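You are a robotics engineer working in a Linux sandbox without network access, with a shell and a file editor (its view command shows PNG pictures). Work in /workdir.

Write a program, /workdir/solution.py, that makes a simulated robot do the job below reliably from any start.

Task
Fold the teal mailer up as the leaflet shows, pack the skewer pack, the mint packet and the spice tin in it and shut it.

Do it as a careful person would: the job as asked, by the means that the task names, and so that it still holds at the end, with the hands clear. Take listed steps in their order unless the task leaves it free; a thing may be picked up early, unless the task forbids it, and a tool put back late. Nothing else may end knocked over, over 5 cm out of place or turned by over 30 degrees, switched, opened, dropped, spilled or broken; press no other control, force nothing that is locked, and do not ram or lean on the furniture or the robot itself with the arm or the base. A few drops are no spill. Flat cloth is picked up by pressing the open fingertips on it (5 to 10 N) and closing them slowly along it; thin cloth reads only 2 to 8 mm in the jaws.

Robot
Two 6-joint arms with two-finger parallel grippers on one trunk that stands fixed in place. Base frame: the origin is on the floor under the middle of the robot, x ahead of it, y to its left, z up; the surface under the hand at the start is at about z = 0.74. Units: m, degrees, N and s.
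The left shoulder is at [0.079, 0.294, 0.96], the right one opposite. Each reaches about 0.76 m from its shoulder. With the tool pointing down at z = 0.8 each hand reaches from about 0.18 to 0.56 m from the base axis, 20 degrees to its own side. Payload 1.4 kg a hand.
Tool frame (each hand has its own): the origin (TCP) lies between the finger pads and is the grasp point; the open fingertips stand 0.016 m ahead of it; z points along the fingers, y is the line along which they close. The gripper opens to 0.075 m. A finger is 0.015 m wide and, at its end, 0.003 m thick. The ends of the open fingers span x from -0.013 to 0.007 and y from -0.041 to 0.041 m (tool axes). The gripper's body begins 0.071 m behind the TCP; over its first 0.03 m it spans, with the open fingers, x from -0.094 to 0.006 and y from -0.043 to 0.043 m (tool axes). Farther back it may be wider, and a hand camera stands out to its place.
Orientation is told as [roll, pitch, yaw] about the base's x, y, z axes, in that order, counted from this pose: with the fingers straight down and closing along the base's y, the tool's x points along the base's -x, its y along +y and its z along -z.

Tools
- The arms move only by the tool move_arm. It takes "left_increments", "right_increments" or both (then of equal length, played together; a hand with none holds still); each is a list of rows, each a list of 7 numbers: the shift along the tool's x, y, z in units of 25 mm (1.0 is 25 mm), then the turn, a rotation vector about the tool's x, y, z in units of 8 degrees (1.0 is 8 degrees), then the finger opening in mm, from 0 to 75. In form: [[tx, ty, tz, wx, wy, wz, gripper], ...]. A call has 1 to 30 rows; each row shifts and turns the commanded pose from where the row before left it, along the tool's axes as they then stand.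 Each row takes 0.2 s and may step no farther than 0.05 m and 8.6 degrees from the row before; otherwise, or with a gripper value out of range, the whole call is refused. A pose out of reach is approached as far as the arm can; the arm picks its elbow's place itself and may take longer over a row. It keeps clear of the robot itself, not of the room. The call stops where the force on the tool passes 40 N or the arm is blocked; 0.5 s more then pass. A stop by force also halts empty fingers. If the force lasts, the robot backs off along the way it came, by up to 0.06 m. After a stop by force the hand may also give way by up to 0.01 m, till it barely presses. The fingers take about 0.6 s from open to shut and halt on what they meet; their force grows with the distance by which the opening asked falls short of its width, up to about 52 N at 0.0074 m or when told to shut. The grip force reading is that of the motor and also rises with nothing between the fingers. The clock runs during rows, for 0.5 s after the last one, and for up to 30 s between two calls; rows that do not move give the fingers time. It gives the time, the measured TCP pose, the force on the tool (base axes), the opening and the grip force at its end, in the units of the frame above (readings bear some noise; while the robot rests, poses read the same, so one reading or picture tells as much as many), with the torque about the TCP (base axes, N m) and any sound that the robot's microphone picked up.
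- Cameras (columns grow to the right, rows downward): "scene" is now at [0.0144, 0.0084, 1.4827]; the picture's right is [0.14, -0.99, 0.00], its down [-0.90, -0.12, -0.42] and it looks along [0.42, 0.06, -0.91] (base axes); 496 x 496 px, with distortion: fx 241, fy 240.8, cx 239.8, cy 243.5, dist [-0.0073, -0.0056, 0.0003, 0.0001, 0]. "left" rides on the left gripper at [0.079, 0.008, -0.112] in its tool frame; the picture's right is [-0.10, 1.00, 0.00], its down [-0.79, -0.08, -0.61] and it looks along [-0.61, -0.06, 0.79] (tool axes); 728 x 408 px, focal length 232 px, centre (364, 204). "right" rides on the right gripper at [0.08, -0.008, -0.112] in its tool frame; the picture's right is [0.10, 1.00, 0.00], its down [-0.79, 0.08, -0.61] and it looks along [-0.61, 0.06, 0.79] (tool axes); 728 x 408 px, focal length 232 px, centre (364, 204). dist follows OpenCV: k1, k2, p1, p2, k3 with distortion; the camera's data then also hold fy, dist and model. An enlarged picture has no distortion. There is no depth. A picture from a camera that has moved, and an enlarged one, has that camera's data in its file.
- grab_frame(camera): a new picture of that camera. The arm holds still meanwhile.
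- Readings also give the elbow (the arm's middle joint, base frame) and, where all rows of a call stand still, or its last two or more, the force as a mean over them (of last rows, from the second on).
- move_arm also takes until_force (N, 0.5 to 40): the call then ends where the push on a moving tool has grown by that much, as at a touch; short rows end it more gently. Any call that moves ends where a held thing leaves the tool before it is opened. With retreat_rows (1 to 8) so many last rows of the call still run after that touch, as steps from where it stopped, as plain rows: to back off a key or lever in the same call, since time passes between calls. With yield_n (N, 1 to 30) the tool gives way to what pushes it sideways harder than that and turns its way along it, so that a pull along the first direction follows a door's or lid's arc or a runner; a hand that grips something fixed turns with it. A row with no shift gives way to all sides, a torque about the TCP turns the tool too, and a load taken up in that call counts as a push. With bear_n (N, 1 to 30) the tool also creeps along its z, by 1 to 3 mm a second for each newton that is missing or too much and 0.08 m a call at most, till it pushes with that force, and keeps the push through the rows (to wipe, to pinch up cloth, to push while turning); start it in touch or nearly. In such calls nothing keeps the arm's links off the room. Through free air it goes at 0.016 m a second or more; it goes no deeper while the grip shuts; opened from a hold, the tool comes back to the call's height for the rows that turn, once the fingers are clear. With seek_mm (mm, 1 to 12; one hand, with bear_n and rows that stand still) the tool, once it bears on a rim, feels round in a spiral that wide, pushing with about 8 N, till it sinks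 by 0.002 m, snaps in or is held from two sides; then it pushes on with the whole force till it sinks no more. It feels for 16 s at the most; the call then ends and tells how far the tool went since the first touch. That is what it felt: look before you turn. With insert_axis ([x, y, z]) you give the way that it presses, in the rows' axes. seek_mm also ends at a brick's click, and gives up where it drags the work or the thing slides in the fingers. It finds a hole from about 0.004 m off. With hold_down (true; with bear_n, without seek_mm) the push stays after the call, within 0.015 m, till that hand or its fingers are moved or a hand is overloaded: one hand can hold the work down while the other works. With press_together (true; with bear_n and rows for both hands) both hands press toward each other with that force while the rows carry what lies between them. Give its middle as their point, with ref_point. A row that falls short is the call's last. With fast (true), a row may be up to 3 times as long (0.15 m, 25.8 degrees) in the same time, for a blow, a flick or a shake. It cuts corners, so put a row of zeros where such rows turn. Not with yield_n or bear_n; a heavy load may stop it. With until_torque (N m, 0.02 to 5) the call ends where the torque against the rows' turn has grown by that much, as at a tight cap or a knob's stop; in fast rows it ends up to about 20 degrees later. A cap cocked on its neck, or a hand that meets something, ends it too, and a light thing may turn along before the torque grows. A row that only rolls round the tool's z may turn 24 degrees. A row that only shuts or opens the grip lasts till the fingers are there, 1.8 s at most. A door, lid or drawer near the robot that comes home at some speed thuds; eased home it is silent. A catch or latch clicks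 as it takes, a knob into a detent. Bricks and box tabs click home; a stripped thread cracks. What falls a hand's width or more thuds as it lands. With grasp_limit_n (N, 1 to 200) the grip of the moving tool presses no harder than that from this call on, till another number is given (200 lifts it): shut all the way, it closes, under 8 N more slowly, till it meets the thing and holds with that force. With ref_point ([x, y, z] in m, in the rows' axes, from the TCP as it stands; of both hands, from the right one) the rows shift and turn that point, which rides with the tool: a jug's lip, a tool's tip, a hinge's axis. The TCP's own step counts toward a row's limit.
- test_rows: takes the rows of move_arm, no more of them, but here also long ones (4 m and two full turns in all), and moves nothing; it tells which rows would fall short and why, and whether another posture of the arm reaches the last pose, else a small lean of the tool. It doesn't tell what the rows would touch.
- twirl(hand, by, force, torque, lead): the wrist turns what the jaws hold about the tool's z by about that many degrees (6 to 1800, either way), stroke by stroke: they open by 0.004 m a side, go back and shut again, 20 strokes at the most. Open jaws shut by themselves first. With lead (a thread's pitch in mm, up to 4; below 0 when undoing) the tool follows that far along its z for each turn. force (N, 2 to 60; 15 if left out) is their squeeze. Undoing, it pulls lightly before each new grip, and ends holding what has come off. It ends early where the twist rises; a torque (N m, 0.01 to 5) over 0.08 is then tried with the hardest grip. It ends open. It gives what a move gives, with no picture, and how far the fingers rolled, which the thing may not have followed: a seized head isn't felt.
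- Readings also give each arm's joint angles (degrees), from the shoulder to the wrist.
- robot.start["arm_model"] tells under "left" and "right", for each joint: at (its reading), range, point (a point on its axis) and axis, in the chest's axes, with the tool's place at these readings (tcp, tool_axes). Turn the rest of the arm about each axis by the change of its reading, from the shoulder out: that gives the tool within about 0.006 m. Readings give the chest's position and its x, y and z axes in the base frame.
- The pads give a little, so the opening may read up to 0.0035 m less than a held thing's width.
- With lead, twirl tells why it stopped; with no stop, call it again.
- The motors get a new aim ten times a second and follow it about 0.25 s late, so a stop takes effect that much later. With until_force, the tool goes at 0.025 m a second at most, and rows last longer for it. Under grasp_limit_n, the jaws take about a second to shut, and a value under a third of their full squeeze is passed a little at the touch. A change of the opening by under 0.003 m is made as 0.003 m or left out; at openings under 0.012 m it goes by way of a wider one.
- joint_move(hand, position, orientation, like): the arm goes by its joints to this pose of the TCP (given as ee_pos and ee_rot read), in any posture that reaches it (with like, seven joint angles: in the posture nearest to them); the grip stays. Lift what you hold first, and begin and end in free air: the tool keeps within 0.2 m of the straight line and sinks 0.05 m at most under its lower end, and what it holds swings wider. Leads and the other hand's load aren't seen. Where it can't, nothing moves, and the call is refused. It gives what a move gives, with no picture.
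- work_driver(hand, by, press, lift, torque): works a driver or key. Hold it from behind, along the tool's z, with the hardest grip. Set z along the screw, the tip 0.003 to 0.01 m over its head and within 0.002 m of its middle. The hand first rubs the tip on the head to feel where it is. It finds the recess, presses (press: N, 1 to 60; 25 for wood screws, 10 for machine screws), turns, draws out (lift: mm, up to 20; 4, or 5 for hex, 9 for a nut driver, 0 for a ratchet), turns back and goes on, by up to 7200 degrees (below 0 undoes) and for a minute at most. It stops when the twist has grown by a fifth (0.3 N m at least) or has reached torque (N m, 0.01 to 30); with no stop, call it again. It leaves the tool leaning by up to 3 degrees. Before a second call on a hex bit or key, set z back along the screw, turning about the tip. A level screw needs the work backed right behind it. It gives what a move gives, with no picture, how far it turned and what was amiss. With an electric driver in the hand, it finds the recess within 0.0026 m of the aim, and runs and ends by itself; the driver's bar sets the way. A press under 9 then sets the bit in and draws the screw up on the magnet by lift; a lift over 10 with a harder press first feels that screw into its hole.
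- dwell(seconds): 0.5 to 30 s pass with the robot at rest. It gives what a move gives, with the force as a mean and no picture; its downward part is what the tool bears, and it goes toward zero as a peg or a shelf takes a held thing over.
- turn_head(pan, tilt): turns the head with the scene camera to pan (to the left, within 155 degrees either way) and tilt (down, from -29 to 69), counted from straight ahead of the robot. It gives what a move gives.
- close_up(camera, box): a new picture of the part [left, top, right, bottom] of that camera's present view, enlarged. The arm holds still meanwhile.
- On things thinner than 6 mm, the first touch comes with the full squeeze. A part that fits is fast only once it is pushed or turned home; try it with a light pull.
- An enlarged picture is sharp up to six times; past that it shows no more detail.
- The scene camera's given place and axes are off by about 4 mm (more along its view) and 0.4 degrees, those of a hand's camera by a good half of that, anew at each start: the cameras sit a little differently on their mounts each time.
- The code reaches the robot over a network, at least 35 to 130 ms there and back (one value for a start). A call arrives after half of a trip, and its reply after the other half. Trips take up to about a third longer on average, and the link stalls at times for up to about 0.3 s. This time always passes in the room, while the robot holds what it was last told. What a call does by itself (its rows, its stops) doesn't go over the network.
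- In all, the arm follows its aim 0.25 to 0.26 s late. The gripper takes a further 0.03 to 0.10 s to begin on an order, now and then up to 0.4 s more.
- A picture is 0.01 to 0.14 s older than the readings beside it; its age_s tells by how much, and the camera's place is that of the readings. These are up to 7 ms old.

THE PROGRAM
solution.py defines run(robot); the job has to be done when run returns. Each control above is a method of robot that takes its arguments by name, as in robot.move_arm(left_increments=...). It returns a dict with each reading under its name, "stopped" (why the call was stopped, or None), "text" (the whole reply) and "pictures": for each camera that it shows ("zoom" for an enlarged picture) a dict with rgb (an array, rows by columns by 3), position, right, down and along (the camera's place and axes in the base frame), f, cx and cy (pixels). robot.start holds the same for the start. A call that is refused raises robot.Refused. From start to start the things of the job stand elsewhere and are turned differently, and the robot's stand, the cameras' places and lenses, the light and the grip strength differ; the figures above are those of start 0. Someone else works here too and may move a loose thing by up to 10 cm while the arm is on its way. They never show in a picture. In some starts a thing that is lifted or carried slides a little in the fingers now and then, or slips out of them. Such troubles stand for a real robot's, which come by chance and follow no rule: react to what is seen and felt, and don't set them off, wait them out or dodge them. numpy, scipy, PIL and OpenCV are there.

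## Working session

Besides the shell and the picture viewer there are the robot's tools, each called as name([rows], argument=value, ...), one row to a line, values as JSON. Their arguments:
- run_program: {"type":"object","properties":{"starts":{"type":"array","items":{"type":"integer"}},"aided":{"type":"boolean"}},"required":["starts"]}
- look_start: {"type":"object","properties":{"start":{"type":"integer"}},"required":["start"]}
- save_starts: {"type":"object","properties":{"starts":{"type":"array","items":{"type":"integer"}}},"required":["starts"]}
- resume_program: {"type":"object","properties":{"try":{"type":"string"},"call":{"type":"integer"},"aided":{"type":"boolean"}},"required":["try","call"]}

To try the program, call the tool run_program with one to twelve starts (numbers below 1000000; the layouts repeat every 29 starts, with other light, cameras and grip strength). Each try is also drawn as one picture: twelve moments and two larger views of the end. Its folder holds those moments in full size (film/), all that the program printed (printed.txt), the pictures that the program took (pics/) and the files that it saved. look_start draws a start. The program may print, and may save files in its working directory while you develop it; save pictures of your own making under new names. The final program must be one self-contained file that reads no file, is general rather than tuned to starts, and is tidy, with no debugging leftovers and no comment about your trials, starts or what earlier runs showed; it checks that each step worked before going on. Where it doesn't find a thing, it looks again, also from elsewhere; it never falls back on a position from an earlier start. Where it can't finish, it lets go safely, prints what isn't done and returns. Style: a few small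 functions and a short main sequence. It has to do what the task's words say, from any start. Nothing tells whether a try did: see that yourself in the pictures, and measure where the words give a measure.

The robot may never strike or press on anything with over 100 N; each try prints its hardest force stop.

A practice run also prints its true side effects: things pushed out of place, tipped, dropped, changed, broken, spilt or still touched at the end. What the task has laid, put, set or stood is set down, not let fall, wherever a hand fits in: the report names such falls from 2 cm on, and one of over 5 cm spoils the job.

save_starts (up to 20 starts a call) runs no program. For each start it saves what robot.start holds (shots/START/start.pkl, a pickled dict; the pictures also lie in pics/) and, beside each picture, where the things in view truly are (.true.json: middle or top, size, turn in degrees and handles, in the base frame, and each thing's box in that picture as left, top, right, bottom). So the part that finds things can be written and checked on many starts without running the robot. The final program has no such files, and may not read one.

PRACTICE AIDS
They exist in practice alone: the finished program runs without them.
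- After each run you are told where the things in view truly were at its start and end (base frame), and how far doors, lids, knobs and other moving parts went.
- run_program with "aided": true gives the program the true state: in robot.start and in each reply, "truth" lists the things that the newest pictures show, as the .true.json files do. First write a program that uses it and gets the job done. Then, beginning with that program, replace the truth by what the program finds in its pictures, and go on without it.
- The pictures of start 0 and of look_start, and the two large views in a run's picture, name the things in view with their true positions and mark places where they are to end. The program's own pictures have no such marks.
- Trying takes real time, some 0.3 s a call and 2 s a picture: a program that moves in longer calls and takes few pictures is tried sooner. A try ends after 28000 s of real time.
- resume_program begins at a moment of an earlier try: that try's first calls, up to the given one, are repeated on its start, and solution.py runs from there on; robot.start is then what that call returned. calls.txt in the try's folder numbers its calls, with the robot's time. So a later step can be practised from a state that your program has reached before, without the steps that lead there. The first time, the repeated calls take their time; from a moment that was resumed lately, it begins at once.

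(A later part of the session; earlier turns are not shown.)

```bash
cd /workdir && cat src/5_job.py src/6_prepare.py
```

```text
# ---------------------------------------------------------------- looking

LOOKS = [((300, 170, 200), (-20, 5, 0)), ((420, 150, 140), (-60, 25, 30)), ((410, 150, 140), (-90, 15, 0)),
         ((450, 220, 140), (0, 35, 0)), ((500, 150, 140), (-45, 45, -60)), ((420, 190, 140), (-65, 50, -90)),
         ((340, 150, 140), (-85, 50, -60)), ((430, 240, 110), (-90, 8, -90)), ((320, 190, 160), (-20, 15, -70)),
         ((330, 200, 140), (-40, 10, 75)), ((540, 200, 150), (-30, 40, 0)), ((480, 130, 110), (-80, 44, -20))]


class Job(Rig):
    """The rig, and what it has last seen of the table, the mailer and the goods."""

    def __init__(self, robot):
        super().__init__(robot)
        self.box, self.goods, self.scene, self.eye, self.table, self.edge = None, {}, None, None, None, None

    def picture(self, camera):
        return View(self.call('grab_frame', camera=camera)['pictures'][camera])

    def zoom(self, points, margin):
        """A close-up of the scene round some points, with a margin in pixels."""
        pixels = self.scene.pixels(np.reshape(points, (-1, 3)))
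        window = np.clip([pixels.min(0) - margin, pixels.max(0) + margin], 0, self.scene.size).astype(int)
        view = View(self.call('close_up', camera='scene', box=window.ravel().tolist())['pictures']['zoom'])
        view.camera = view.camera @ self.eye
        return view

    def overview(self):
        return self.zoom([(x, y, TABLE) for x in (200, 800) for y in (-620, 620)], 0)

    def close_view(self):
        return self.zoom(np.vstack([self.box.corners(name) for name in PANELS]), 12)

    def look(self, loose=()):
        """Find the mailer anew; `loose` tells by how many degrees panels may be off what is expected."""
        loose = {**{name: 2 for name, angle in self.box.angles.items() if angle}, **dict(loose)}
        for attempt in range(4):
            view = self.overview() if attempt == 2 else self.close_view()
            before, self.box = self.box, find_mailer(view, self.box, loose, range(-30, 31, 6) if attempt < 2 else range(0, 360, 6))
            if np.linalg.norm(self.box.place[:2] - before.place[:2]) < 30 and explained(view, self.box) > 0.4 * len(view.edges) + 60:
                return self.box
        raise Trouble('the mailer is not to be made out')

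    def expect_bent(self, angles, spread):
        """Look how far the named panels have come to stand off these angles."""
        self.box = self.box.bent(angles)
        return self.look(dict.fromkeys(angles, spread))

    def stand_back(self):
        """Swing both arms out of the scene camera's sight."""
        self.play({arm: arm.swing(np.radians([-68, 5, 100, 75, 90, 0])) for arm in self.arms})

    def stand_by(self):
        """Both hands to their waiting places beside the mailer."""
        self.play({arm: arm.route(self.box.hand((-40, 215 * arm.side, 140), sided(arm.side, -60, 42, -75)), width=0) for arm in self.arms})

    def find(self, name):
        """Where one of the goods lies on the table: seen close, else in the whole scene, else by a hand's camera."""
        def views():
            if name in self.goods:
                yield self.zoom([*self.goods[name][:2], TABLE], 50)
            yield self.overview()
            self.stand_back()
            yield self.overview()
            for arm in self.arms:
                arm.go(tool(np.array([330, 380 * arm.side, 960]), *leaning(0, 0, 0)))
                yield self.from_hand(arm)
                self.stand_back()

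        table = cv2.dilate(np.uint8(self.table), np.ones((21, 21)))
        for view in views():
            for place in find_good(view, name):
                if (table & stencil([outline_of(name, place)])).any():
                    self.goods[name] = place
                    return place
        raise Trouble(f'the {name} is not to be found')

    def from_hand(self, arm):
        self.wait(0.5)
        view = self.picture(arm.name)
        view.camera = arm.pose @ arm.mount
        return view


def survey(job):
    """Find the flat blank and the table, and with the blank's known size the scene camera's true distance."""
    job.call('turn_head', pan=0, tilt=61)
    job.stand_back()
    job.scene, job.eye = job.picture('scene'), np.eye(4)
    job.box = find_mailer(job.overview(), Mailer([450, 0, 0]), {}, range(0, 360, 6))
    job.look()
    view = job.close_view()
    given = view.camera

    def state(numbers):
        view.camera = given @ nudge([0, 0, numbers[3], 0, 0, 0])
        return job.box.moved(numbers[:3])

    numbers = align(view, state, [*job.box.place, 0], [5, 5, 1, 6], (3, 2, 2))[0]
    job.box, job.eye = state(numbers), np.linalg.inv(given) @ view.camera
    job.table, job.edge = table_top(job.overview(), job.box)


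def calibrate_arms(job):
    """Look at the blank with both hands' cameras from many poses, to learn where the hands truly are."""
    box, shots = job.look(), {arm: [] for arm in job.arms}
    for (x, y, height), lean in LOOKS:
        job.play({arm: arm.route(tool(np.array([x, arm.side * y, TABLE + height]), *leaning(*sided(arm.side, *lean))), width=75)
                  for arm in job.arms})
        job.wait(1)
        for arm in job.arms:
            shots[arm].append((arm.joints, job.picture(arm.name)))
    job.stand_back()
    expect(np.abs(job.look().place - box.place).max() < 2, 'the blank has been moved')
    for arm in job.arms:
        calibrate(arm, box, shots[arm])


# ---------------------------------------------------------------- making room

HANDS_ROOM = [(-130, -330, 0), (-130, 330, 0), (80, 330, 0), (80, -330, 0)]


def footprint(*boxes, margin=0):
    shape = stencil([box.corners(name) for box in boxes for name in PANELS])
    return cv2.dilate(shape, np.ones((1 + 2 * int(margin / CELL),) * 2))


def clash(a, b):
    return np.count_nonzero(a & b)


def outward(arm, point):
    """How far from the arm's shoulder a point lies, and in which direction."""
    way = np.asarray(point)[:2] - arm.pivots[0, :2]
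    return np.linalg.norm(way), bearing(way)


def slide(job, arm, poses, width, force):
    """Press the fingertips on a flat thing and slide it along with them."""
    arm.width = width
    arm.play(arm.swing(arm.solve(shifted(poses[0], 110 * UP), NEUTRAL)))
    arm.press(poses[0], force)
    arm.go(*poses[1:], push=-force * UP, step=14, turn=5)
    arm.insist(2)
    arm.lift()
    job.stand_back()


def parking_spot(job, name, arm, taken):
    """The nearest spot for one of the goods that is free and within the arm's easy reach."""
    place = job.goods[name]
    others = stencil([outline_of(other, where, 22) for other, where in job.goods.items() if other != name])
    unfit, in_the_way = taken | others | ~job.table, others | footprint(job.box)

    def cost(spot):
        there = [*spot, place[2]]
        way = cv2.convexHull(np.float32([*outline_of(name, place), *outline_of(name, there)])[:, :2].copy())[:, 0]
        return (10 * clash(stencil([outline_of(name, there, 10)]), unfit) + 2 * clash(stencil([way]), in_the_way)
                + 10 * max(0, outward(arm, spot)[0] - 440, 265 - spot[0]) + np.linalg.norm(spot - place[:2]))

    spots = [np.array([x, arm.side * y]) for x in range(280, 500, 15) for y in range(160, 620, 15)]
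    best = min(spots, key=cost)
    return best if cost(best) < cost(place[:2]) - 120 else None


def park(job, name, taken):
    """Slide one of the goods off the taken part of the table and into reach; gives the arm on its side."""
    for _ in range(4):
        place = job.find(name)
        arm = job.left if place[1] > job.box.place[1] else job.right
        spot = parking_spot(job, name, arm, taken)
        if spot is None:
            return arm
        far, heading = outward(arm, place)
        lean = leaning(heading, np.interp(far, [440, 550, 700], [5, 22, 52]), 80 * arm.side)
        slide(job, arm, [tool(np.array([*point, TABLE + GOODS[name][2] + 2]), *lean) for point in (place[:2], spot)], 0, 4)
    raise Trouble(f'the {name} does not go out of the way')


def obstacles(job):
    return (~job.table & (CHART[..., 0] > job.edge + 60)) | (CHART[..., 0] < 110)


def work_place(job):
    """Where the blank is to lie: lid away from the robot, clear of obstacles, its front edge not just at the table's."""
    blocked = obstacles(job)

    def cost(place):
        box = Mailer(place)
        inside = box.point((-131.5, PRY_AT, 0))[0] - job.edge
        return 10 * clash(footprint(box, margin=16), blocked) + 300 * (-14 < inside < 22) + 3 * abs(place[0] - 420) + place[1] + 6 * place[2]

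    return np.array(min(product(range(390, 456, 5), range(0, 131, 15), (0, 5, 10)), key=cost))


def way_to(job, place):
    """The blank at short steps from where it lies to `place`, on a bow that passes the obstacles."""
    start, end = job.box.point((62, 0, 0)), job.box.moved(place).point((62, 0, 0))
    turn, blocked = wrapped(place[2] - job.box.place[2]), obstacles(job)

    def way(bow):
        shares = np.linspace(0, 1, int(max(np.linalg.norm(end - start) / 20, abs(turn) / 6)) + 2)
        centres = start + np.outer(shares, end - start) + np.outer(sin(180 * shares), bow)
        return [job.box.moved([*(centre - 62 * level(heading))[:2], heading])
                for centre, heading in zip(centres, job.box.place[2] + shares * turn)]

    return way(min(product((0, -35, -70), (0, 40, 80, 120), [0]),
                   key=lambda bow: 5 * clash(footprint(*way(bow), margin=8), blocked) + np.linalg.norm(bow)))


def longest_stroke(job, way):
    """The arm, and its poses, that slide the blank farthest along a way with two fingertips."""
    def reach_of(arm, contact):
        points = [box.point(contact) for box in way[:17]]
        fit = [230 < outward(arm, point)[0] < 455 and point[0] > max(280, job.edge + 50) for point in points]
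        count = (fit + [False]).index(False)
        return count, -max([outward(arm, point)[0] for point in points[:count]], default=0)

    contacts = [*product(range(-85, 240, 25), (-45, 0, 45), [CARD + 2]), *product([0], (-200, -150, -100, 100, 150, 200), [CARD + 2])]
    arm, contact = max(product(job.arms, contacts), key=lambda choice: reach_of(*choice))
    way = way[:reach_of(arm, contact)[0]]
    expect(len(way) > 1, 'the blank is out of reach')
    middle = way[len(way) // 2]
    heading = outward(arm, middle.point(contact))[1] - middle.place[2]
    return arm, [box.hand(contact, (heading, 0, 0)) for box in way]


def make_room(job):
    """Slide the goods aside and the blank to its work place."""
    place = work_place(job)
    for _ in range(9):
        way = way_to(job, place)
        taken = footprint(*way[1:], margin=12) | stencil([way[-1].point(HANDS_ROOM)])
        for name in GOODS:
            job.find(name)
        for name in GOODS:
            park(job, name, taken)
        if (np.abs(wrapped(job.look().place - place, np.array([1e4, 1e4, 360]))) < [6, 10, 2.5]).all():
            return
        arm, poses = longest_stroke(job, way_to(job, place))
        before = job.box
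        slide(job, arm, poses, 75, 9)
        moved = poses[-1] @ np.linalg.inv(poses[0]) @ before.frame('table')
        job.box = before.moved([*moved[:2, 3], bearing(moved[:3, 0])])
        job.look()
    raise Trouble('the blank does not go to its work place')
```

```bash
cd /workdir && cat src/7_fold.py src/8_pack.py src/9_run.py
```

```text
# ---------------------------------------------------------------- folding
# The card springs back by about a third, so each crease is bent well past its angle and held for a while.

PRY_AT = -70


def hold(job, arm, point, lean, force=16, over=105):
    """Pin the card to the table with the shut fingertips."""
    box = job.box
    arm.go(box.hand((*point, over), lean), width=0)
    arm.press(box.hand((*point, 5), lean), force)
    expect(np.linalg.norm(job.look().place - box.place) < 20, 'the mailer has moved')
    return job.box


def over_wall(job, arm):
    arm.go(job.box.hand((-10, 110 * arm.side, 135), sided(arm.side, -60, 30, 33)), width=0)


def unhold(job, arm):
    arm.lift()
    over_wall(job, arm)


def raise_front_edge(job):
    """Pry the front half up by its edge while the back wall is held down; it stays a little raised."""
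    (left, right), box, pad = job.arms, job.box, finger(15)

    def outside(u, height):
        return box.hand((u, PRY_AT, height), (0, 8, -90), pad)

    def edge(angle, tilt, deep, inward, up):
        pose = box.hand((61.5 - 193 * cos(angle), PRY_AT, floor + 193 * sin(angle)), (0, tilt, -90), pad - deep * UP)
        return pose, 30, box.way([inward * cos(angle) + up * sin(angle), inward / 8, up * cos(angle) - inward * sin(angle)])

    right.go(outside(-146, 60), width=30)
    right.press(outside(-141, 2), 3)
    floor, down = max(box.local(carry(right.pose, pad))[2], -4), left.push
    right.go(edge(0, 8, 0, 0, 0)[0], push=box.way([2, 0, -2]), step=3)
    job.play({right: right.stay(edge(0, 8, 0, 9, -2)[2]), left: left.stay(down - box.way([4, 0, 0]))})
    right.follow([(0, 8, 0, 9, -1), (1.5, 8, 0, 9, 1.5), (4, 10, 0, 9, 2), (15, 22, 1, 9, 2), (30, 30, 4, 8, 2), (48, 30, 8, 6, 2)],
                 edge, [1, 2, 2, 9, 1.2], burst=10)
    job.wait(6)
    left.play(left.stay(down))
    right.follow([(48, 30, 8, 3, 0), (14, 20, 8, 0, 0)], edge, [4, 4, 2, 9, 1.2])
    right.go(shifted(right.goal, box.way([-20, 0, 0])), shifted(right.goal, box.way([-20, -20, 30])), step=25)
    expect(job.expect_bent({'base': 10, 'back': 10}, 5).angles['base'] > 6, 'the front edge has not risen')


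def fold_front_wall(job):
    left, right = job.arms
    job.stand_by()
    hold(job, left, (108, 0), (-80, 44, -40), 18)
    if job.box.point((-131.5, 0, 0), 'front')[2] < TABLE + 22:
        raise_front_edge(job)
    box = job.box

    def grip(angle, down):
        return box.bent({'base': 0, 'back': 0, 'front': angle}).pinching('front', (-107, -50), 47), 0, -down * UP

    pinch, (u, _, height) = grip(62, 0)[0], box.local(box.point((-131.5, 0, 0), 'front'))
    low = np.clip(height - 26, 9, 45)

    def under(ahead, height):
        return tool(box.point((u + ahead, -50, height)), pinch[:3, 2], pinch[:3, 0], finger(-37.5 * np.sign(pinch[2, 1])))

    right.go(under(-12, low + 60), width=75)
    right.reach(under(-6, low + 11), step=15)
    right.go(under(0, low), under(16, low), step=4)
    route = right.route(pinch, step=5, turn=6)
    right.play([(joints, width, push) for (joints, _, push), width in zip(route, np.linspace(75, 0, len(route) + 1)[1:])])
    right.pinch('front wall', -3 * UP)
    left.ease()
    left.go(shifted(left.goal, box.way([0, 30, 60])), shifted(left.goal, box.way([-30, 200, 120])))
    right.follow([(62, 3), (100, 6), (150, 6)], grip, 5, burst=6)
    job.wait(9)
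    right.follow([(150, 6), (84, 3)], grip, 6)
    right.let_go()
    expect(job.expect_bent({'front': 80}, 12).angles['front'] > 72, 'the front wall does not stand')


def fold_back_wall(job):
    """Swing the lid over by its left wing, the back wall with it."""
    (left, right), wing = job.arms, ('wing', 1)
    left.go(job.box.hand((180, 200, 130), (-62, 60, -80)), width=40)
    right.lift(60)
    job.box = job.box.bent({'base': 0})
    box = hold(job, right, (8, -18), (63, 22, -30), over=150)
    start = box.angles['back']

    def grip(back, lid, bend, heading, ahead=0, up=0):
        return box.bent({'back': back, 'lid': lid, wing: bend}).pinching(wing, (192, 120), heading), 0, box.way([ahead, 0, up])

    def under(ahead, v, up):
        axes = grip(start, 0, 30, -72)[0][:3, :3]
        point = box.point((61.5 + 130 * cos(start) + ahead, v, max(9, 130 * sin(start) - 16) + up))
        return tool(point, axes[:, 2], axes[:, 0], finger(-20 * np.sign(axes[2, 1])))

    left.reach(under(-10, 172, 20), step=20)
    left.go(under(-9, 165, 0), step=4)
    left.go(under(2, 122, 0), step=8)
    first, upright, over = (start + 2, 2, 30, -73, 0, 2), (86, 0, 16, -102, -2, -9), (158, -14, 0, -100, 0, -10)
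    left.go(grip(*first)[0], width=14, step=5)
    left.pinch('wing')
    rising = [(35, 3, 27, -82, -1, 2), (60, 3, 26, -92, -1.5, 2), (80, 0, 18, -102, -2, 0)]
    left.follow([first, *(key for key in rising if key[0] > start + 10), upright], grip, [4, 4, 4, 4, 2, 3], burst=15)
    right.lift()
    right.go(box.hand((-20, -230, 150), (63, 35, -30)), box.hand((90, -220, 110), (80, 55, -30)))
    left.follow([upright, (110, 0, 12, -104, -4, -10), (135, -8, 4, -104, -3, -10), over], grip, 4, burst=4, gain=0.4)
    left.insist(6, gain=0.4, rows=4)
    left.follow([over, (120, -8, 8, -102, -1, -5), (90, -5, 16, -100, 0, -3)], grip, 6)
    left.let_go()
    job.box = job.box.bent({'back': 84, wing: 12, **both('back ear', -10)})
    box = job.look({'back': 12, 'lid': 4, wing: 8, **both('back ear', 5)})
    expect(box.angles['back'] > 72, 'the back wall does not stand')


def push_flap(job, arm, name, point, keys):
    """Fold an ear or a wing in by pushing on its outer face. Keys: its angle, the hand's lean, the force."""
    box = job.box

    def aim(angle, heading, tilt, roll, force, gap, out=0):
        pose = box.bent({name: angle}).behind(name, (point[0], arm.side * (point[1] + out)), sided(arm.side, heading, tilt, roll), gap)
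        return pose, 0, force * box.bent({name: angle - 25}).way(UP, name)

    keys, upright = [(*keys[0], 22), *((*key, 0) for key in keys)], next(key for key in keys if key[0] == 90)
    arm.go(shifted(aim(*keys[0], 45)[0], 20 * UP), width=0)
    arm.reach(aim(*keys[0])[0])
    arm.follow(keys, aim, [8, 6, 6, 6, 2, 8], burst=6)
    arm.insist()
    job.wait(6)
    arm.follow([keys[-1], (*keys[-2][:4], 0, 0), (*upright[:4], 0, 0), (75, *upright[1:4], 0, 20)], aim, [12, 8, 8, 8, 2, 10])
    arm.go(shifted(arm.goal, box.way([0, 60 * arm.side, 20])), step=25)
    job.box = box.bent({name: 90})


EARS = {'back ear': ((97, 141), [(-10, -72, 55, -90, 0), (90, -58, 52, -108, 0), (130, -42, 47, -124, 0), (163, -31, 50, -120, 0)]),
        'front ear': ((-97, 141), [(0, -50, 55, -90, 0), (90, -70, 55, -98, 0), (130, -78, 57, -100, 0), (163, -85, 62, -90, 0)])}


def fold_ears(job, side):
    arm, holder = job.hands(side)
    job.stand_by()
    over_wall(job, holder)
    hold(job, holder, (12, -13 * side), sided(side, 60, 27, -33))
    for ear, (point, keys) in EARS.items():
        if job.box.angles[ear, side] < 80:
            push_flap(job, arm, (ear, side), point, keys)
    unhold(job, holder)
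    job.stand_by()
    box = job.look({'front': 10, 'back': 10, **{(ear, side): 12 for ear in EARS}})
    expect(min(box.angles[ear, side] for ear in EARS) > 78, 'an ear has not stayed in')


def square_up(job):
    """Press the left ears down, which draws the front and back walls upright."""
    arm, box = job.left, job.box

    def across(u, height):
        return box.hand((u, 82, height), (-65 + u / 4, 57, 0))

    arm.go(box.hand((-30, 150, 110), (-72, 57, 0)), width=0)
    for end in (-1, 1):
        arm.go(across(40 * end, 85), step=25)
        arm.go(across(40 * end, 68), step=4)
        arm.go(across(40 * end, 68), across(30 * end, 66), across(20 * end, 62), across(10 * end, 56), push=-4 * UP, step=4)
        arm.go(across(10 * end, 85), step=25)
    arm.go(box.hand((0, 170, 130), (-65, 57, 0)))
    job.stand_by()
    box = job.expect_bent({'front': 82, 'back': 84}, 6)
    expect(min(box.angles['front'], box.angles['back']) > 77, 'the walls lean out')


def rolled(side, outer, over):
    """A side flap's angles, with the outer wall at `outer` and the inner wall `over` that."""
    top = min(0.82 * over, 90)
    return {('outer', side): outer, ('top', side): top, ('inner', side): over - top}


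def raise_side_edge(job, arm):
    """Pry a side flap's end up by its edge; it stays a little raised."""
    box, side = job.box, arm.side
    inward, pad = box.way([0, -side, 0]), finger(20 * side)

    def edge(angle, force, up, out=0):
        point = (0, side * (176 + 73 * cos(angle) + out), floor + 73 * sin(angle))
        along, across = cos(0.85 * angle), sin(0.85 * angle)
        push = (force * along + up * across) * inward + (up * along - force * across) * UP
        return box.astride(side, point, 8 + angle / 8, angle ** 2 / 235, pad), 40, push

    floor = 2
    arm.go(shifted(edge(0, 0, 0, 13)[0], 88 * UP), width=40)
    arm.press(edge(0, 0, 0, 10)[0], 3)
    floor = box.local(carry(arm.pose, pad))[2]
    arm.go(edge(0, 0, 0)[0], push=2 * inward - 2 * UP, step=3)
    arm.play(arm.stay(6.5 * inward - 2 * UP))
    arm.follow([(0, 6.5, -1), (4, 6.5, 1), (30, 6.5, 1), (68, 6, 1)], edge, [3.5, 9, 9], burst=4)
    job.wait(2)
    arm.follow([(68, 3, 0), (35, 0, 0)], edge, 8)
    arm.go(shifted(arm.goal, -40 * inward), step=25)
    job.box = box.bent(rolled(side, 1, 25))


def roll_side(job, arm):
    """Go under a side flap's raised end, roll it over the ears and press it till its tabs click into the slots."""
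    box, side = job.box, arm.side
    inward = box.way([0, -side, 0])

    def aim(outer, over, tilt, width):
        point = box.local(box.bent(rolled(side, outer, over)).point((0, 223 * side, 0), ('inner', side)))
        return box.astride(side, point, tilt, 38, finger(-side * width / 2)), width, NONE

    keys = [(0, 25, 50, 0), (20, 38, 57, 10), (45, 42, 60, 50), (70, 45, 60, 75), (90, 55, 58, 75), (90, 90, 37, 63),
            (90, 135, 7, 40), (90, 160, -13, 32), (90, 170, -13, 24), (90, 180, -13, 16), (90, 180, -4, 9)]
    under = shifted(aim(*keys[0])[0], -4 * UP)
    arm.go(shifted(under, 24 * UP - 45 * inward), width=0, step=25, turn=6)
    arm.reach(shifted(under, -40 * inward))
    arm.go(under, step=10)
    job.heard = ''
    for pair in zip(keys, keys[1:]):
        arm.follow(pair, aim, np.abs(np.subtract(*pair)) / 5.5 + 1e-3)
    arm.go(box.astride(side, (4, 100 * side, 20), 0, 41), step=4, push=-3 * UP, width=14)
    for force in (14, 20, 22):
        arm.play([(arm.aim, width, -force * UP) for width in (12, 0, 0, 0, 14, 14, 14)])
        if 'click' in job.heard:
            break
    arm.ease()
    arm.play(arm.stay(width=36, rows=2))
    arm.go(shifted(arm.goal, 75 * UP), step=25)
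    job.box = box.bent(rolled(side, 90, 180))


def fold_side_wall(job, side):
    arm, holder = job.hands(side)
    over_wall(job, holder)
    box = hold(job, holder, (8, -42 * side), sided(side, 62, 25, -29))
    if box.point((0, 249 * side, 0), ('inner', side))[2] < TABLE + 18:
        raise_side_edge(job, arm)
    roll_side(job, arm)
    arm.go(job.box.hand((-40, 215 * side, 140), sided(side, -60, 42, -75)))
    unhold(job, holder)
    job.stand_by()
    job.box = job.box.bent({'front': 88, 'back': 88, ('front ear', side): 90, ('back ear', side): 90})
    box = job.look({('outer', side): 15})
    expect(box.angles['outer', side] > 83, 'a side wall has not locked')


# ---------------------------------------------------------------- packing and shutting

def gripping(point, heading):
    """The pose that holds a flat thing by its long sides."""
    return tool(np.asarray(point, float), *leaning(heading, 20, 0))


def pack(job, name):
    """Lay one of the goods lengthwise in the middle of the mailer, on those before it."""
    width = GOODS[name][1]
    stack = CARD + sum(GOODS[other][2] for other in list(GOODS)[:list(GOODS).index(name)])
    job.stand_back()
    arm = park(job, name, stencil([job.box.point([(-150, -180, 0), (-150, 180, 0), (150, 180, 0), (150, -180, 0)])]))
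    box, place = job.look(), job.goods[name]
    radial = outward(arm, place)[1]
    pick = gripping([*place[:2], TABLE + 5], radial + wrapped(place[2] - radial + 10 * arm.side, 180) - 10 * arm.side)
    arm.width = 75
    arm.play(arm.swing(arm.solve(shifted(pick, 80 * UP), NEUTRAL)))
    arm.reach(shifted(pick, 22 * UP))
    arm.reach(pick, step=6)
    arm.grip(0, 20)
    expect(abs(arm.opening - width) < 5, f'the fingers missed the {name}')

    def over(v, height):
        return gripping(box.point((0, v * arm.side, height + 5)), box.place[2] - 90 * arm.side)

    arm.go(shifted(pick, 30 * UP), over(220, 40), over(200, 95), over(0, 95), step=25, turn=6)
    expect(abs(arm.opening - width) < 5, f'the {name} has slipped')
    arm.reach(over(0, 88))
    arm.reach(over(0, stack + 8), step=10)
    arm.go(over(0, stack - 3), push=-UP, step=3)
    arm.grip(width + 10)
    arm.go(over(0, 100), over(220, 120), step=25)
    del job.goods[name]
    job.stand_back()
    job.look()


def tuck_grip(box, side):
    return box.pinching('tuck', (294, 62 * side), -102 * side, -side)


def take_tuck(job, arm):
    pose = tuck_grip(job.box, arm.side)
    arm.go(drawn_back(pose, 75), width=36)
    arm.reach(drawn_back(pose, 40), pose, step=15)
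    arm.pinch('tuck flap')


def fold_tuck(job):
    job.stand_by()
    box, arm = job.look({'lid': 4, 'tuck': 4}), job.right

    def aim(tuck, lid, down):
        return tuck_grip(box.bent({'tuck': tuck, 'lid': lid}), arm.side), 0, -down * UP

    take_tuck(job, arm)
    start = box.angles['tuck']
    arm.follow([(start, box.angles['lid'], 0), (start + 15, 4, 6), (104, 3, 6)], aim, [5, 2, 2], burst=6)
    job.wait(6)
    arm.follow([(104, 3, 6), (58, 1, 6)], aim, 6)
    arm.let_go(80, 36)
    expect(job.expect_bent({'tuck': 56}, 12).angles['tuck'] > 45, 'the tuck flap has not stayed bent')


WING = [(-10, -80, 62, -90, 0), (15, -77, 61, -92, 3), (90, -68, 60, -100, 4), (130, -55, 58, -110, 3), (150, -45, 60, -110, 2)]


def fold_wing(job, side):
    arm, holder = job.hands(side)
    take_tuck(job, holder)
    holder.play(holder.stay(-6 * UP))
    job.look()
    push_flap(job, arm, ('wing', side), (188, 139), WING)
    holder.let_go(80, 36)
    expect(job.look({('wing', side): 12}).angles['wing', side] > 84, 'a wing has not stayed in')


def shut_lid(job):
    """Lead the tuck flap in behind the front wall between the open fingers, and press the lid down."""
    arm, box = job.right, job.look()

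    def aim(lid, tuck, tilt, width, down):
        point = box.local(box.bent({'lid': lid, 'tuck': tuck}).point((294, 0, 0), 'tuck'))
        return box.hand(point, (0, tilt, -90), finger(width / 2)), width, -down * UP

    tuck = box.angles['tuck']
    keys = [(0, tuck, 50, 52, 0), (3, tuck + 10, 48, 52, 4), (12, 105, 30, 52, 5), (26, 112, 10, 46, 5), (30, 118, 10, 36, 5),
            (45, 118, 22, 36, 3), (58, 118, 33, 36, 2), (67, 114, 40, 39, 2)]
    start = aim(*keys[0])[0]
    arm.go(shifted(start, box.way([-30, -150, 30])), shifted(start, box.way([-20, 0, 30])), width=52)
    arm.reach(shifted(start, 8 * UP))
    for pair in zip(keys, keys[1:]):
        arm.follow(pair, aim, np.abs(np.subtract(*pair)) / 5.5 + 1e-3)
    for lid, width, force in ((74, 48, 2), (80, 60, 3), (88, 66, 4), (90, 66, 8), (90, 66, 14)):
        point = box.local(box.bent({'lid': lid}).point((226, 0, 0), 'lid'))
        arm.go(box.hand(point, (0, 30, -90), finger(-width / 2)), width=width, push=-force * UP, step=4)
    job.wait(10)
    arm.lift(60)
    job.stand_back()
    job.box = box.bent({'lid': 90, 'tuck': 90, **both('wing', 90)})
    expect(job.look({'lid': 15}).angles['lid'] > 85, 'the lid is not down')


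# ---------------------------------------------------------------- the job

STEPS = [('find the blank', survey),
         ('calibrate the arms', calibrate_arms),
         ('make room', make_room),
         ('fold the front wall', fold_front_wall),
         ('fold the back wall', fold_back_wall),
         ('fold the left ears', partial(fold_ears, side=1)),
         ('fold the right ears', partial(fold_ears, side=-1)),
         ('square the walls up', square_up),
         ('lock the left wall', partial(fold_side_wall, side=1)),
         ('lock the right wall', partial(fold_side_wall, side=-1)),
         *((f'pack the {name}', partial(pack, name=name)) for name in GOODS),
         ('fold the tuck flap', fold_tuck),
         ('fold the left wing', partial(fold_wing, side=1)),
         ('fold the right wing', partial(fold_wing, side=-1)),
         ('shut the lid', shut_lid)]


def retreat(job):
    """Let go of whatever the hands touch, and take them away."""
    job.relax()
    for arm in job.arms:
        arm.grip(min(75, arm.opening + 20))
        arm.go(drawn_back(arm.goal, 50), shifted(drawn_back(arm.goal, 50), 50 * UP), step=20)
    job.stand_back()


def carry_out(job, step):
    for _ in range(TRIES):
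        try:
            step(job)
            return True
        except Trouble as trouble:
            print(trouble)
            retreat(job)
    return False


TRIES = 1


def run(robot):
    job = Job(robot)
    for number, (_, step) in enumerate(STEPS):
        if not carry_out(job, step):
            print('Not done:', ', '.join(what for what, _ in STEPS[number:]))
            return
    print('The mailer is folded, packed and shut.')
```

```bash
cd /workdir && cat dev/hooks.py dev/mockhooks.py c.sh m.sh v.sh && cat dev/mock2.py && cat dev/p8.py
```

```text
# ---------------------------------------------------------------- DEV HOOKS
import pickle, sys, zlib, base64, time
CK = ''
np.set_printoptions(precision=1, suppress=True, linewidth=200)
NAMES = {'front wall': 'front', 'back wall': 'back', 'lid': 'lid', 'tuck flap': 'tuck'}
for _w, _s in (('left', 1), ('right', -1)):
    for _a, _b in (('front ear',) * 2, ('back ear',) * 2, ('outer wall', 'outer'), ('wall top', 'top'), ('inner wall', 'inner'), ('lid wing', 'wing')): NAMES[f'{_w} {_a}'] = (_b, _s)
def _short(n): return n if isinstance(n, str) else 'rl'[n[1] > 0] + ''.join(w[0] for w in n[0].split()).upper()
def log(*a):
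    with open('log.txt', 'a') as f: print(*a, file=f)
SEEN = {}; TR = {}
def _ints(v): return ','.join(str(round(a)) for a in v)
def _truth(r):
    T = {t['name'].replace('teal mailer ', ''): t for t in r.get('truth', [])}; now = {_short(n): T[k]['now'] for k, n in NAMES.items() if k in T}
    if 'teal mailer' in T: m = T['teal mailer']; now.update(x=m['centre'][0] * 1000, y=m['centre'][1] * 1000, yaw=wrapped(m['yaw'] + 90), base=m['tilt'])
    for k in GOODS:
        if k in T: now.update({k[:2] + c: 1000 * v for c, v in zip('xyz', T[k]['centre'])}); now[k[:2] + 'w'] = T[k]['yaw']; now[k[:2] + 't'] = T[k]['tilt']
    TR.update(now); new = {k: round(v) for k, v in now.items() if abs(SEEN.get(k, 0) - round(v)) > 1}; SEEN.update(new)
    return ' '.join(f'{k}={v}' for k, v in new.items())
def _where():
    f = sys._getframe(2); out = []
    while f and f.f_code.co_name != 'carry_out':
        if f.f_code.co_name not in ('play', '_logplay', 'go', 'move', '<lambda>', '_carry'): out.append(f'{f.f_code.co_name}:{f.f_lineno}')
        f = f.f_back
    return '<'.join(out[:2])
_move = Rig.move
def _logmove(g, control, **kw):
    r = _move(g, control, **kw); s = ''
    for a in g.arms:
        if a.name + '_increments' in kw and getattr(g, 'box', None):
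            at = lambda P: g.box.local(carry(P, TIP))
            s += f" {a.name[0].upper()} p{_ints(at(a.pose))} e{_ints(at(a.pose) - at(a.goal))} w{a.opening:.0f} F{_ints(r[a.name + '_wrist_force'])}"
    snd = ' '.join(str(v) for k, v in r.items() if 'sound' in k and v)
    log(f"  {r['time_s']:.0f} {_where()}{s} | {_truth(r)} {snd} {'STOP ' + r['stopped'][:150] if r.get('stopped') else ''}".rstrip()); return r
Rig.move = _logmove
_call = Rig.call
def _logcall(g, control, **kw):
    r = _call(g, control, **kw); g.last = r; return r
Rig.call = _logcall
_jlook = Job.look
def _loglook(job, *a, **k):
    try: return _jlook(job, *a, **k)
    finally:
        t = _truth(job.last); b = job.box
        log(f"{job.reply['time_s']:.0f} LOOK {_where()} {b.place}" + (f" d{_ints(b.place - [TR['x'], TR['y'], TR['yaw']])} " if 'x' in TR else ' ') + ' '.join(f'{_short(n)}={v:.0f}' + (f'({TR[_short(n)]:.0f})' if abs(TR.get(_short(n), v) - v) > 2.5 else '') for n, v in b.angles.items() if abs(v) > 2.5 or abs(TR.get(_short(n), 0)) > 2.5), '|', t)
Job.look = _loglook
_jfind = Job.find
def _logfind(job, name):
    old = job.goods.get(name, np.zeros(3)); p = _jfind(job, name)
    if np.abs(old - p)[:2].max() > 3: log(f"{job.reply['time_s']:.0f} FOUND {name} {p}")
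    return p
Job.find = _logfind
_expect = expect
def expect(c, what):
    if not c: log('TROUBLE', what, _where())
    _expect(c, what)
_carry = carry_out; STOP = 99
def carry_out(job, step):
    i = [s for _, s in STEPS].index(step)
    if i < FIRST: return True
    if i >= STOP: return False
    if job.scene is not None:
        sc = View.__new__(View); sc.__dict__.update({k: getattr(job.scene, k) for k in ('camera', 'focal', 'centre', 'size')})
        pickle.dump(dict(i=i, t=job.reply['time_s'], start={k: v for k, v in job.first.items() if k not in ('pictures', 'truth')}, arms=[{k: v for k, v in a.__dict__.items() if k != 'rig'} for a in job.arms], scene=sc.__dict__,
            box=(job.box.place, job.box.angles), job={k: v for k, v in job.__dict__.items() if k not in ('robot', 'reply', 'left', 'right', 'arms', 'scene', 'box', 'first', 'last')}), open(f'ck_{i}.pkl', 'wb'))
    log(f"{job.reply['time_s']:.0f} STEP {i} {STEPS[i][0]}")
    ok = _carry(job, step)
    if i == 1: log('ERRORS', *[f'{np.degrees(a.errors[:6])} {a.errors[6:]}' for a in job.arms], 'edge', job.edge)
    return ok
_init = Job.__init__; FIRST = 0
def _resume(job, robot):
    global FIRST
    ck = pickle.loads(zlib.decompress(base64.b64decode(CK))) if CK else None
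    if not ck: _init(job, robot); job.first = robot.start; return
    class Old: start = ck['start']
    _init(job, Old); job.robot, job.reply, job.first, FIRST = robot, robot.start, ck['start'], ck['i']; job.__dict__.update(ck['job']); job.box = Mailer(*ck['box'])
    job.scene = View.__new__(View); job.scene.__dict__.update(ck['scene'])
    for a, d in zip(job.arms, ck['arms']): a.__dict__.update(d)
Job.__init__ = _resume
TRUE=[None]; ONLY=os.environ.get('ONLY'); FROM=os.environ.get('FROM'); PLACE=os.environ.get('PLACE'); STROKES=[]
def _survey(job):
    T=r.things; m=T['teal mailer']; job.box=TRUE[0]=Mailer([1000*m['centre'][0],1000*m['centre'][1],wrapped(m['yaw']+90)])
    job.goods={k:np.array([1000*T[k]['centre'][0],1000*T[k]['centre'][1],T[k]['yaw']+(90 if k!='x' else 0)]) for k in GOODS}
    v=View(r.start['pictures']['scene']); w=np.uint8(v.chart(v.wood)>.5); w=cv2.morphologyEx(w,cv2.MORPH_OPEN,np.ones((15,15)))
    k,L,st,_=cv2.connectedComponentsWithStats(w); keep=[i for i in range(1,k) if st[i,4]>500 and st[i,0]<330]; P=CHART[np.isin(L,keep)]
    lo,hi=P.min(0),P.max(0); lo[1]=min(lo[1],hi[1]-1190); job.edge=lo[0]+8; job.table=((CHART>=lo)&(CHART<=hi)).all(-1)&(CHART[...,0]>job.edge)
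    x=pickle.load(open('/workdir/dev/leaflets.pkl','rb'))[n][0]
    job.table&=stencil([carry(frame([10*x[0],10*x[1],0],turning(np.radians(x[2])*UP)),[(-97,-210,0),(-97,210,0),(400,210,0),(400,-210,0)])])==0
    job.stand_back(); globals()['JOB']=job
def _look(job,loose=()): TRUE[0]=job.box; return job.box
def _find(job,name): return job.goods[name]
Job.look=_look; Job.find=_find; Job.picture=lambda job,c:None
_slide=slide
def slide(job,arm,poses,width,force):
    _slide(job,arm,poses,width,force); d=carry(poses[-1],TIP)-carry(poses[0],TIP)
    if width==0:
        k=min(job.goods,key=lambda k:np.linalg.norm(job.goods[k][:2]-carry(poses[0],TIP)[:2])); job.goods[k]=job.goods[k]+[*d[:2],0]; STROKES.append(f'{k[:4]}>{job.goods[k][:2].round()}')
    else: STROKES.append(f'{arm.name[0]}{len(poses)}')
_way=way_to
def way_to(job,place):
    w=_way(job,place); c=clash(footprint(*w[1:]),obstacles(job))
    if c: STROKES.append(f'CLASH{c}')
    return w
calibrate=lambda *a:None
_grip=Arm.grip
def grip(a,width,limit=200):
    _grip(a,width,limit)
    if limit<200: HELD[0]=GOODS[sys._getframe(1).f_locals['name']][1]
    else: HELD[0]=0
Arm.grip=grip; HELD=[0]; Arm.opening=property(lambda a:max(HELD[0],1000*a.rig.reply[a.name+'_width']))
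def _jump(job):
    job.box=TRUE[0]=Mailer(eval(PLACE)); job.goods={'skewer pack':np.array([330,-430,0.]),'mint packet':np.array([330,480,20.]),'spice tin':np.array([430,480,100.])}
def _report(job): print(n,'edge',round(job.edge),'at',job.box.place.round(),*STROKES)
STEPS[0]=('survey',_survey)
if PLACE: STEPS[1:3]=[('jump',_jump)]
if ONLY: STEPS[1:]=[STEPS[2]]
STEPS.insert(2 if ONLY or PLACE else 3,('report',_report))
def carry_out(job,step):
    try: step(job)
    except Trouble as t: print('TROUBLE',t); return False
    return True
#!/bin/bash
# [CK=runs/X/ck_N.pkl] [STOP=n] ./c.sh [extra.py] : build solution.py with the dev hooks
cd /workdir; cat src/*.py dev/hooks.py "$@" > solution.py
[ -n "$STOP" ] && echo "STOP = $STOP" >> solution.py
if [ -n "$CK" ]; then python3 - <<P
import pickle,os,zlib,base64
raw=open('$CK','rb').read(); open('solution.py','a').write(f"CK = '{base64.b64encode(zlib.compress(raw)).decode()}'\n")
t=pickle.loads(raw)['t']; d=os.path.dirname('$CK')
L=[l.split() for l in open(d+'/calls.txt')]; print('RESUME',os.path.basename(d),[(l[0],l[2][:9]) for l in L if l[0].isdigit() and abs(float(l[1])-t)<0.06])
P
fi
python3 -m py_compile solution.py
#!/bin/bash
# [PLACE='[420,0,0]'] [ONLY=1] ./m.sh [start] : dry run of src on the mock
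cd /workdir; cat src/*.py > /tmp/mock_solution.py; python3 dev/mock2.py "$@" 2>&1 | tail -${T:-40} | cut -c1-200
#!/bin/bash
cd /workdir; d=$(ls -d runs/* | tail -1); echo $d; cat $d/log.txt; python3 mont.py ${1:-3} ${2:-600} $(ls $d/pics/*.png | grep -v '/000_')
"""dry run of solution.py on an ideal robot: python3 dev/mock2.py [start]"""
import sys, json, pickle, numpy as np, os
os.chdir('/tmp')
MOCK = True
exec(compile(open('/tmp/mock_solution.py').read(), 'solution.py', 'exec'))
n = int(sys.argv[1]) if len(sys.argv) > 1 else 0
exec(open('/workdir/dev/geo2.py').read())
_play = Rig.play; worst = {}; TRACE = {}; BENT = [None]; LOW = []
def where():
    f = sys._getframe(2)
    while f.f_code.co_name in ('go', 'reach', 'play', 'route', '<listcomp>', '<lambda>', '<dictcomp>', 'insist', 'follow', 'press', 'lift', 'ease', 'let_go', 'pinch', 'solve', 'logged', 'together'): f = f.f_back
    return f'{f.f_code.co_name}:{f.f_lineno}<{f.f_back.f_code.co_name}:{f.f_back.f_lineno}'
def _check(g, state, box, key):
    P = {a: arm_pts(a, q, w) for a, (q, w, f) in state.items()}
    C = {a: arm_pts(a, q + a.forward(q)[1][:3].T @ f / STIFFNESS + np.where(a.drift > 0, FRICTION[0], -FRICTION[1]) * a.drift, w) for a, (q, w, f) in state.items()}
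    def note(kind, d, lim, what):
        if d < lim and d < worst.get((key, kind), (9e9,))[0]: worst[key, kind] = (d, what)
    d, a, b = gap(*P.values()); note('arms', d, 20, f'{a}-{b}')
    d, a, b = gap(*C.values()); note('ARMS CMD', d, 12, f'{a}-{b}')
    note('FOREARM CMD', forearm(*C.values()), 45, '')
    for a, parts in C.items():
        X = np.vstack([v for k, v in parts.items() if k != 'l1']); note('TRUNK CMD', np.maximum(np.hypot(X[:, 0], np.maximum(abs(X[:, 1]) - 120, 0)) - 150, X[:, 2] - 920).min(), 15, a.name)
    for a, parts in P.items():
        for k, X in parts.items():
            if box is not None: LOW.append((key, box.local(X[X[:, 2] < TABLE + 24])))
            if k == 'finger': X = X.reshape(2, len(FINGER), 3)[:, FINGER[:, 2] < -25].reshape(-1, 3)
            if k != 'l1': note('table', X[:, 2].min() - 740, 8, a.name + ' ' + k)
            if box is not None and k != 'l1':
                for nme, panel in PANELS.items():
                    Y = seen_from(box.frame(nme), X); Y = Y[abs(Y[:, 2] - 1.5) < 5]
                    if len(Y) and panel.covers(Y).any(): note(f'hit {nme}', abs(Y[panel.covers(Y), 2] - 1.5).min(), 5, a.name + ' ' + k + f' {box.angles[nme]:.0f}')
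def play(g, routes):
    n = max(map(len, routes.values())); key = where()
    for i in sorted({*range(0, n, 2), n - 1}):
        st = {a: routes[a][min(i, len(routes[a]) - 1)] if a in routes else a.stay()[0] for a in g.arms}
        box = globals().get('TRUE', [None])[0]
        for q, _, _ in st.values():
            if q.tobytes() in TRACE and box is not None: box = TRUE[0] = box.bent(TRACE[q.tobytes()])
        _check(g, st, box, key)
    return _play(g, routes)
Rig.play = play
_solve = Arm.solve; _bent = Mailer.bent
def bent(box, angles): BENT[0] = angles; return _bent(box, angles)
Mailer.bent = bent
def solve(a, T, q, *k, **kw):
    try: q = _solve(a, T, q, *k, **kw)
    except Trouble:
        if not (k or kw): print('UNREACHABLE', where(), a.name, T[:3, 3].round(), T[:3, 2].round(2), np.degrees(q).round())
        raise
    if sys._getframe(1).f_code.co_name == 'follow' and BENT[0]: TRACE[q.tobytes()] = BENT[0]
    BENT[0] = None
    turned = np.degrees(np.linalg.norm(step_between(a.forward(q)[0], T)[1])); key = (where(), 'leaned')
    if turned > 3 and turned > worst.get(key, (0,))[0] and not (k or kw): worst[key] = (turned, a.name + str(np.degrees(q).round()))
    return q
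Arm.solve = solve
class Robot:
    Refused = RuntimeError
    def __init__(s):
        s.start = pickle.load(open(f'/workdir/shots/{n}/start.pkl', 'rb')); T = {}
        for c in ('scene', 'left', 'right'):
            for t in json.load(open(f'/workdir/shots/{n}/pics/000_{c}.true.json'))['things']: T[t['name']] = t
        s.things = T; s.r = dict(s.start); s.t = 0; s.rig = Rig(s)
        s.q = {a: a.joints for a in s.rig.arms}; s.qc = dict(s.q); s.cmd = {a: a.order for a in s.rig.arms}
    def move_arm(s, **kw):
        for a in s.rig.arms:
            h = a.name
            for r in kw.get(h + '_increments', []):
                assert np.linalg.norm(r[:3]) <= 2 and np.linalg.norm(r[3:6]) <= 8.6 / 8 and 0 <= r[6] <= 75, r
                s.cmd[a] = s.cmd[a] @ nudge(np.r_[np.array(r[:3]) * 25, np.radians(np.array(r[3:6]) * 8)])
                lim = a.limits.copy(); a.limits = lim - MARGIN
                try: s.qc[a] = _solve(a, s.cmd[a], s.qc[a], 2)
                except Trouble: print('MOCK short', h, s.cmd[a][:3, 3])
                a.limits = lim
                s.q[a] = np.clip(s.q[a], s.qc[a] - FRICTION[0], s.qc[a] - FRICTION[1]); s.r[h + '_width'] = max(r[6], 2.5) / 1000
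            F = a.forward(s.q[a])[0]; s.r[h + '_ee_pos'] = list(F[:3, 3] / 1000); s.r[h + '_ee_rot'] = list(Rotation.from_matrix(F[:3, :3] * [-1, 1, -1]).as_euler('xyz', degrees=True))
            s.r[h + '_joint angles'] = list(np.insert(np.degrees(s.q[a]), 2, 0))
        s.t += 0.6 + 0.2 * max(len(kw.get(h + '_increments', [])) for h in ('left', 'right')); s.r['time_s'] = round(s.t, 1); s.r['sound'] = 'click, click'
        return dict(s.r)
    def dwell(s, seconds): s.t += seconds; return dict(s.r)
    def joint_move(s, **kw): return dict(s.r)
    def turn_head(s, **kw): return dict(s.r)
    def grab_frame(s, camera): return {'pictures': {camera: s.start['pictures'][camera]}}
    def close_up(s, camera, box): return {'pictures': {'zoom': s.start['pictures'][camera]}}
if os.path.exists('log.txt'): os.remove('log.txt')
r = Robot()
if os.path.exists('/workdir/dev/mockhooks.py') and 'Job' in globals(): exec(open('/workdir/dev/mockhooks.py').read())
try: run(r)
finally:
    G = {}
    for (k, kind), (d, what) in worst.items():
        if kind.startswith('hit') and os.environ.get('NOHIT'): continue
        if kind.startswith('hit') and 'finger' in what and not os.environ.get('ALL'): continue
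        G.setdefault((k.split(':')[0], kind, what.split('[')[0] if kind == 'leaned' else ' '.join(what.split()[:2])), []).append((d, k.split(':')[1].split('<')[0], what))
    for (f, kind, w), L in G.items(): print(f, kind, round((max if kind == 'leaned' else min)(L)[0]), L[0][2], 'at', ','.join(sorted({l[1] for l in L})))
    pickle.dump(LOW, open('/tmp/low.pkl', 'wb'))
print('mock ok', round(r.t), 's')
import pickle,glob,itertools
for f in sorted(glob.glob('/workdir/src/[1-7]*.py')): exec(open(f).read())
exec(open('/workdir/dev/geo2.py').read())
class R: start=pickle.load(open('/workdir/shots/0/start.pkl','rb'))
g=Rig(R); arm=g.left
def clear(box,T,w):
    q=arm.solve(T,NEUTRAL); off=np.degrees(np.linalg.norm(step_between(arm.forward(q)[0],T)[1])); P=arm_pts(arm,q,w); out={}
    for k,X in P.items():
        L=box.local(X); back=L[(abs(L[:,1])<np.interp(L[:,2],[0,75,130,165,192,255,262],[100,100,158,158,95,93,0]))]; low=L[(L[:,2]<75)]
        out[k]=min(60-back[:,0].max(initial=-99), (low[:,0].min(initial=99)+60) , 93-abs(low[:,1]).max(initial=0))
    k=min(out,key=out.get); return out[k],k,off
if __name__=='__main__':
  for place in ([435,0,0],):
    box=Mailer(place)
    for w,h,v in ((46,8,0),(46,8,20),(60,24,0),(60,24,12),(63,40,0)):
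        res=[]
        for head,tilt,u,cant in itertools.product((-95,-90,-85,-80,-75),(15,20,25,30,35,40),(-5,0),(0,3,6)):
            T=box.hand((u,v,h),(head,tilt,0)); T=hinged(box.point((u,0,h)),np.radians(cant)*box.way(level(head)))@T
            try: c,k,off=clear(box,T,w)
            except Trouble: continue
            res.append((round(c),k,round(off),head,tilt,u,cant))
        for cant in (0,3,6): print(w,v,sorted([r for r in res if r[-1]==cant],reverse=True)[:4])
```

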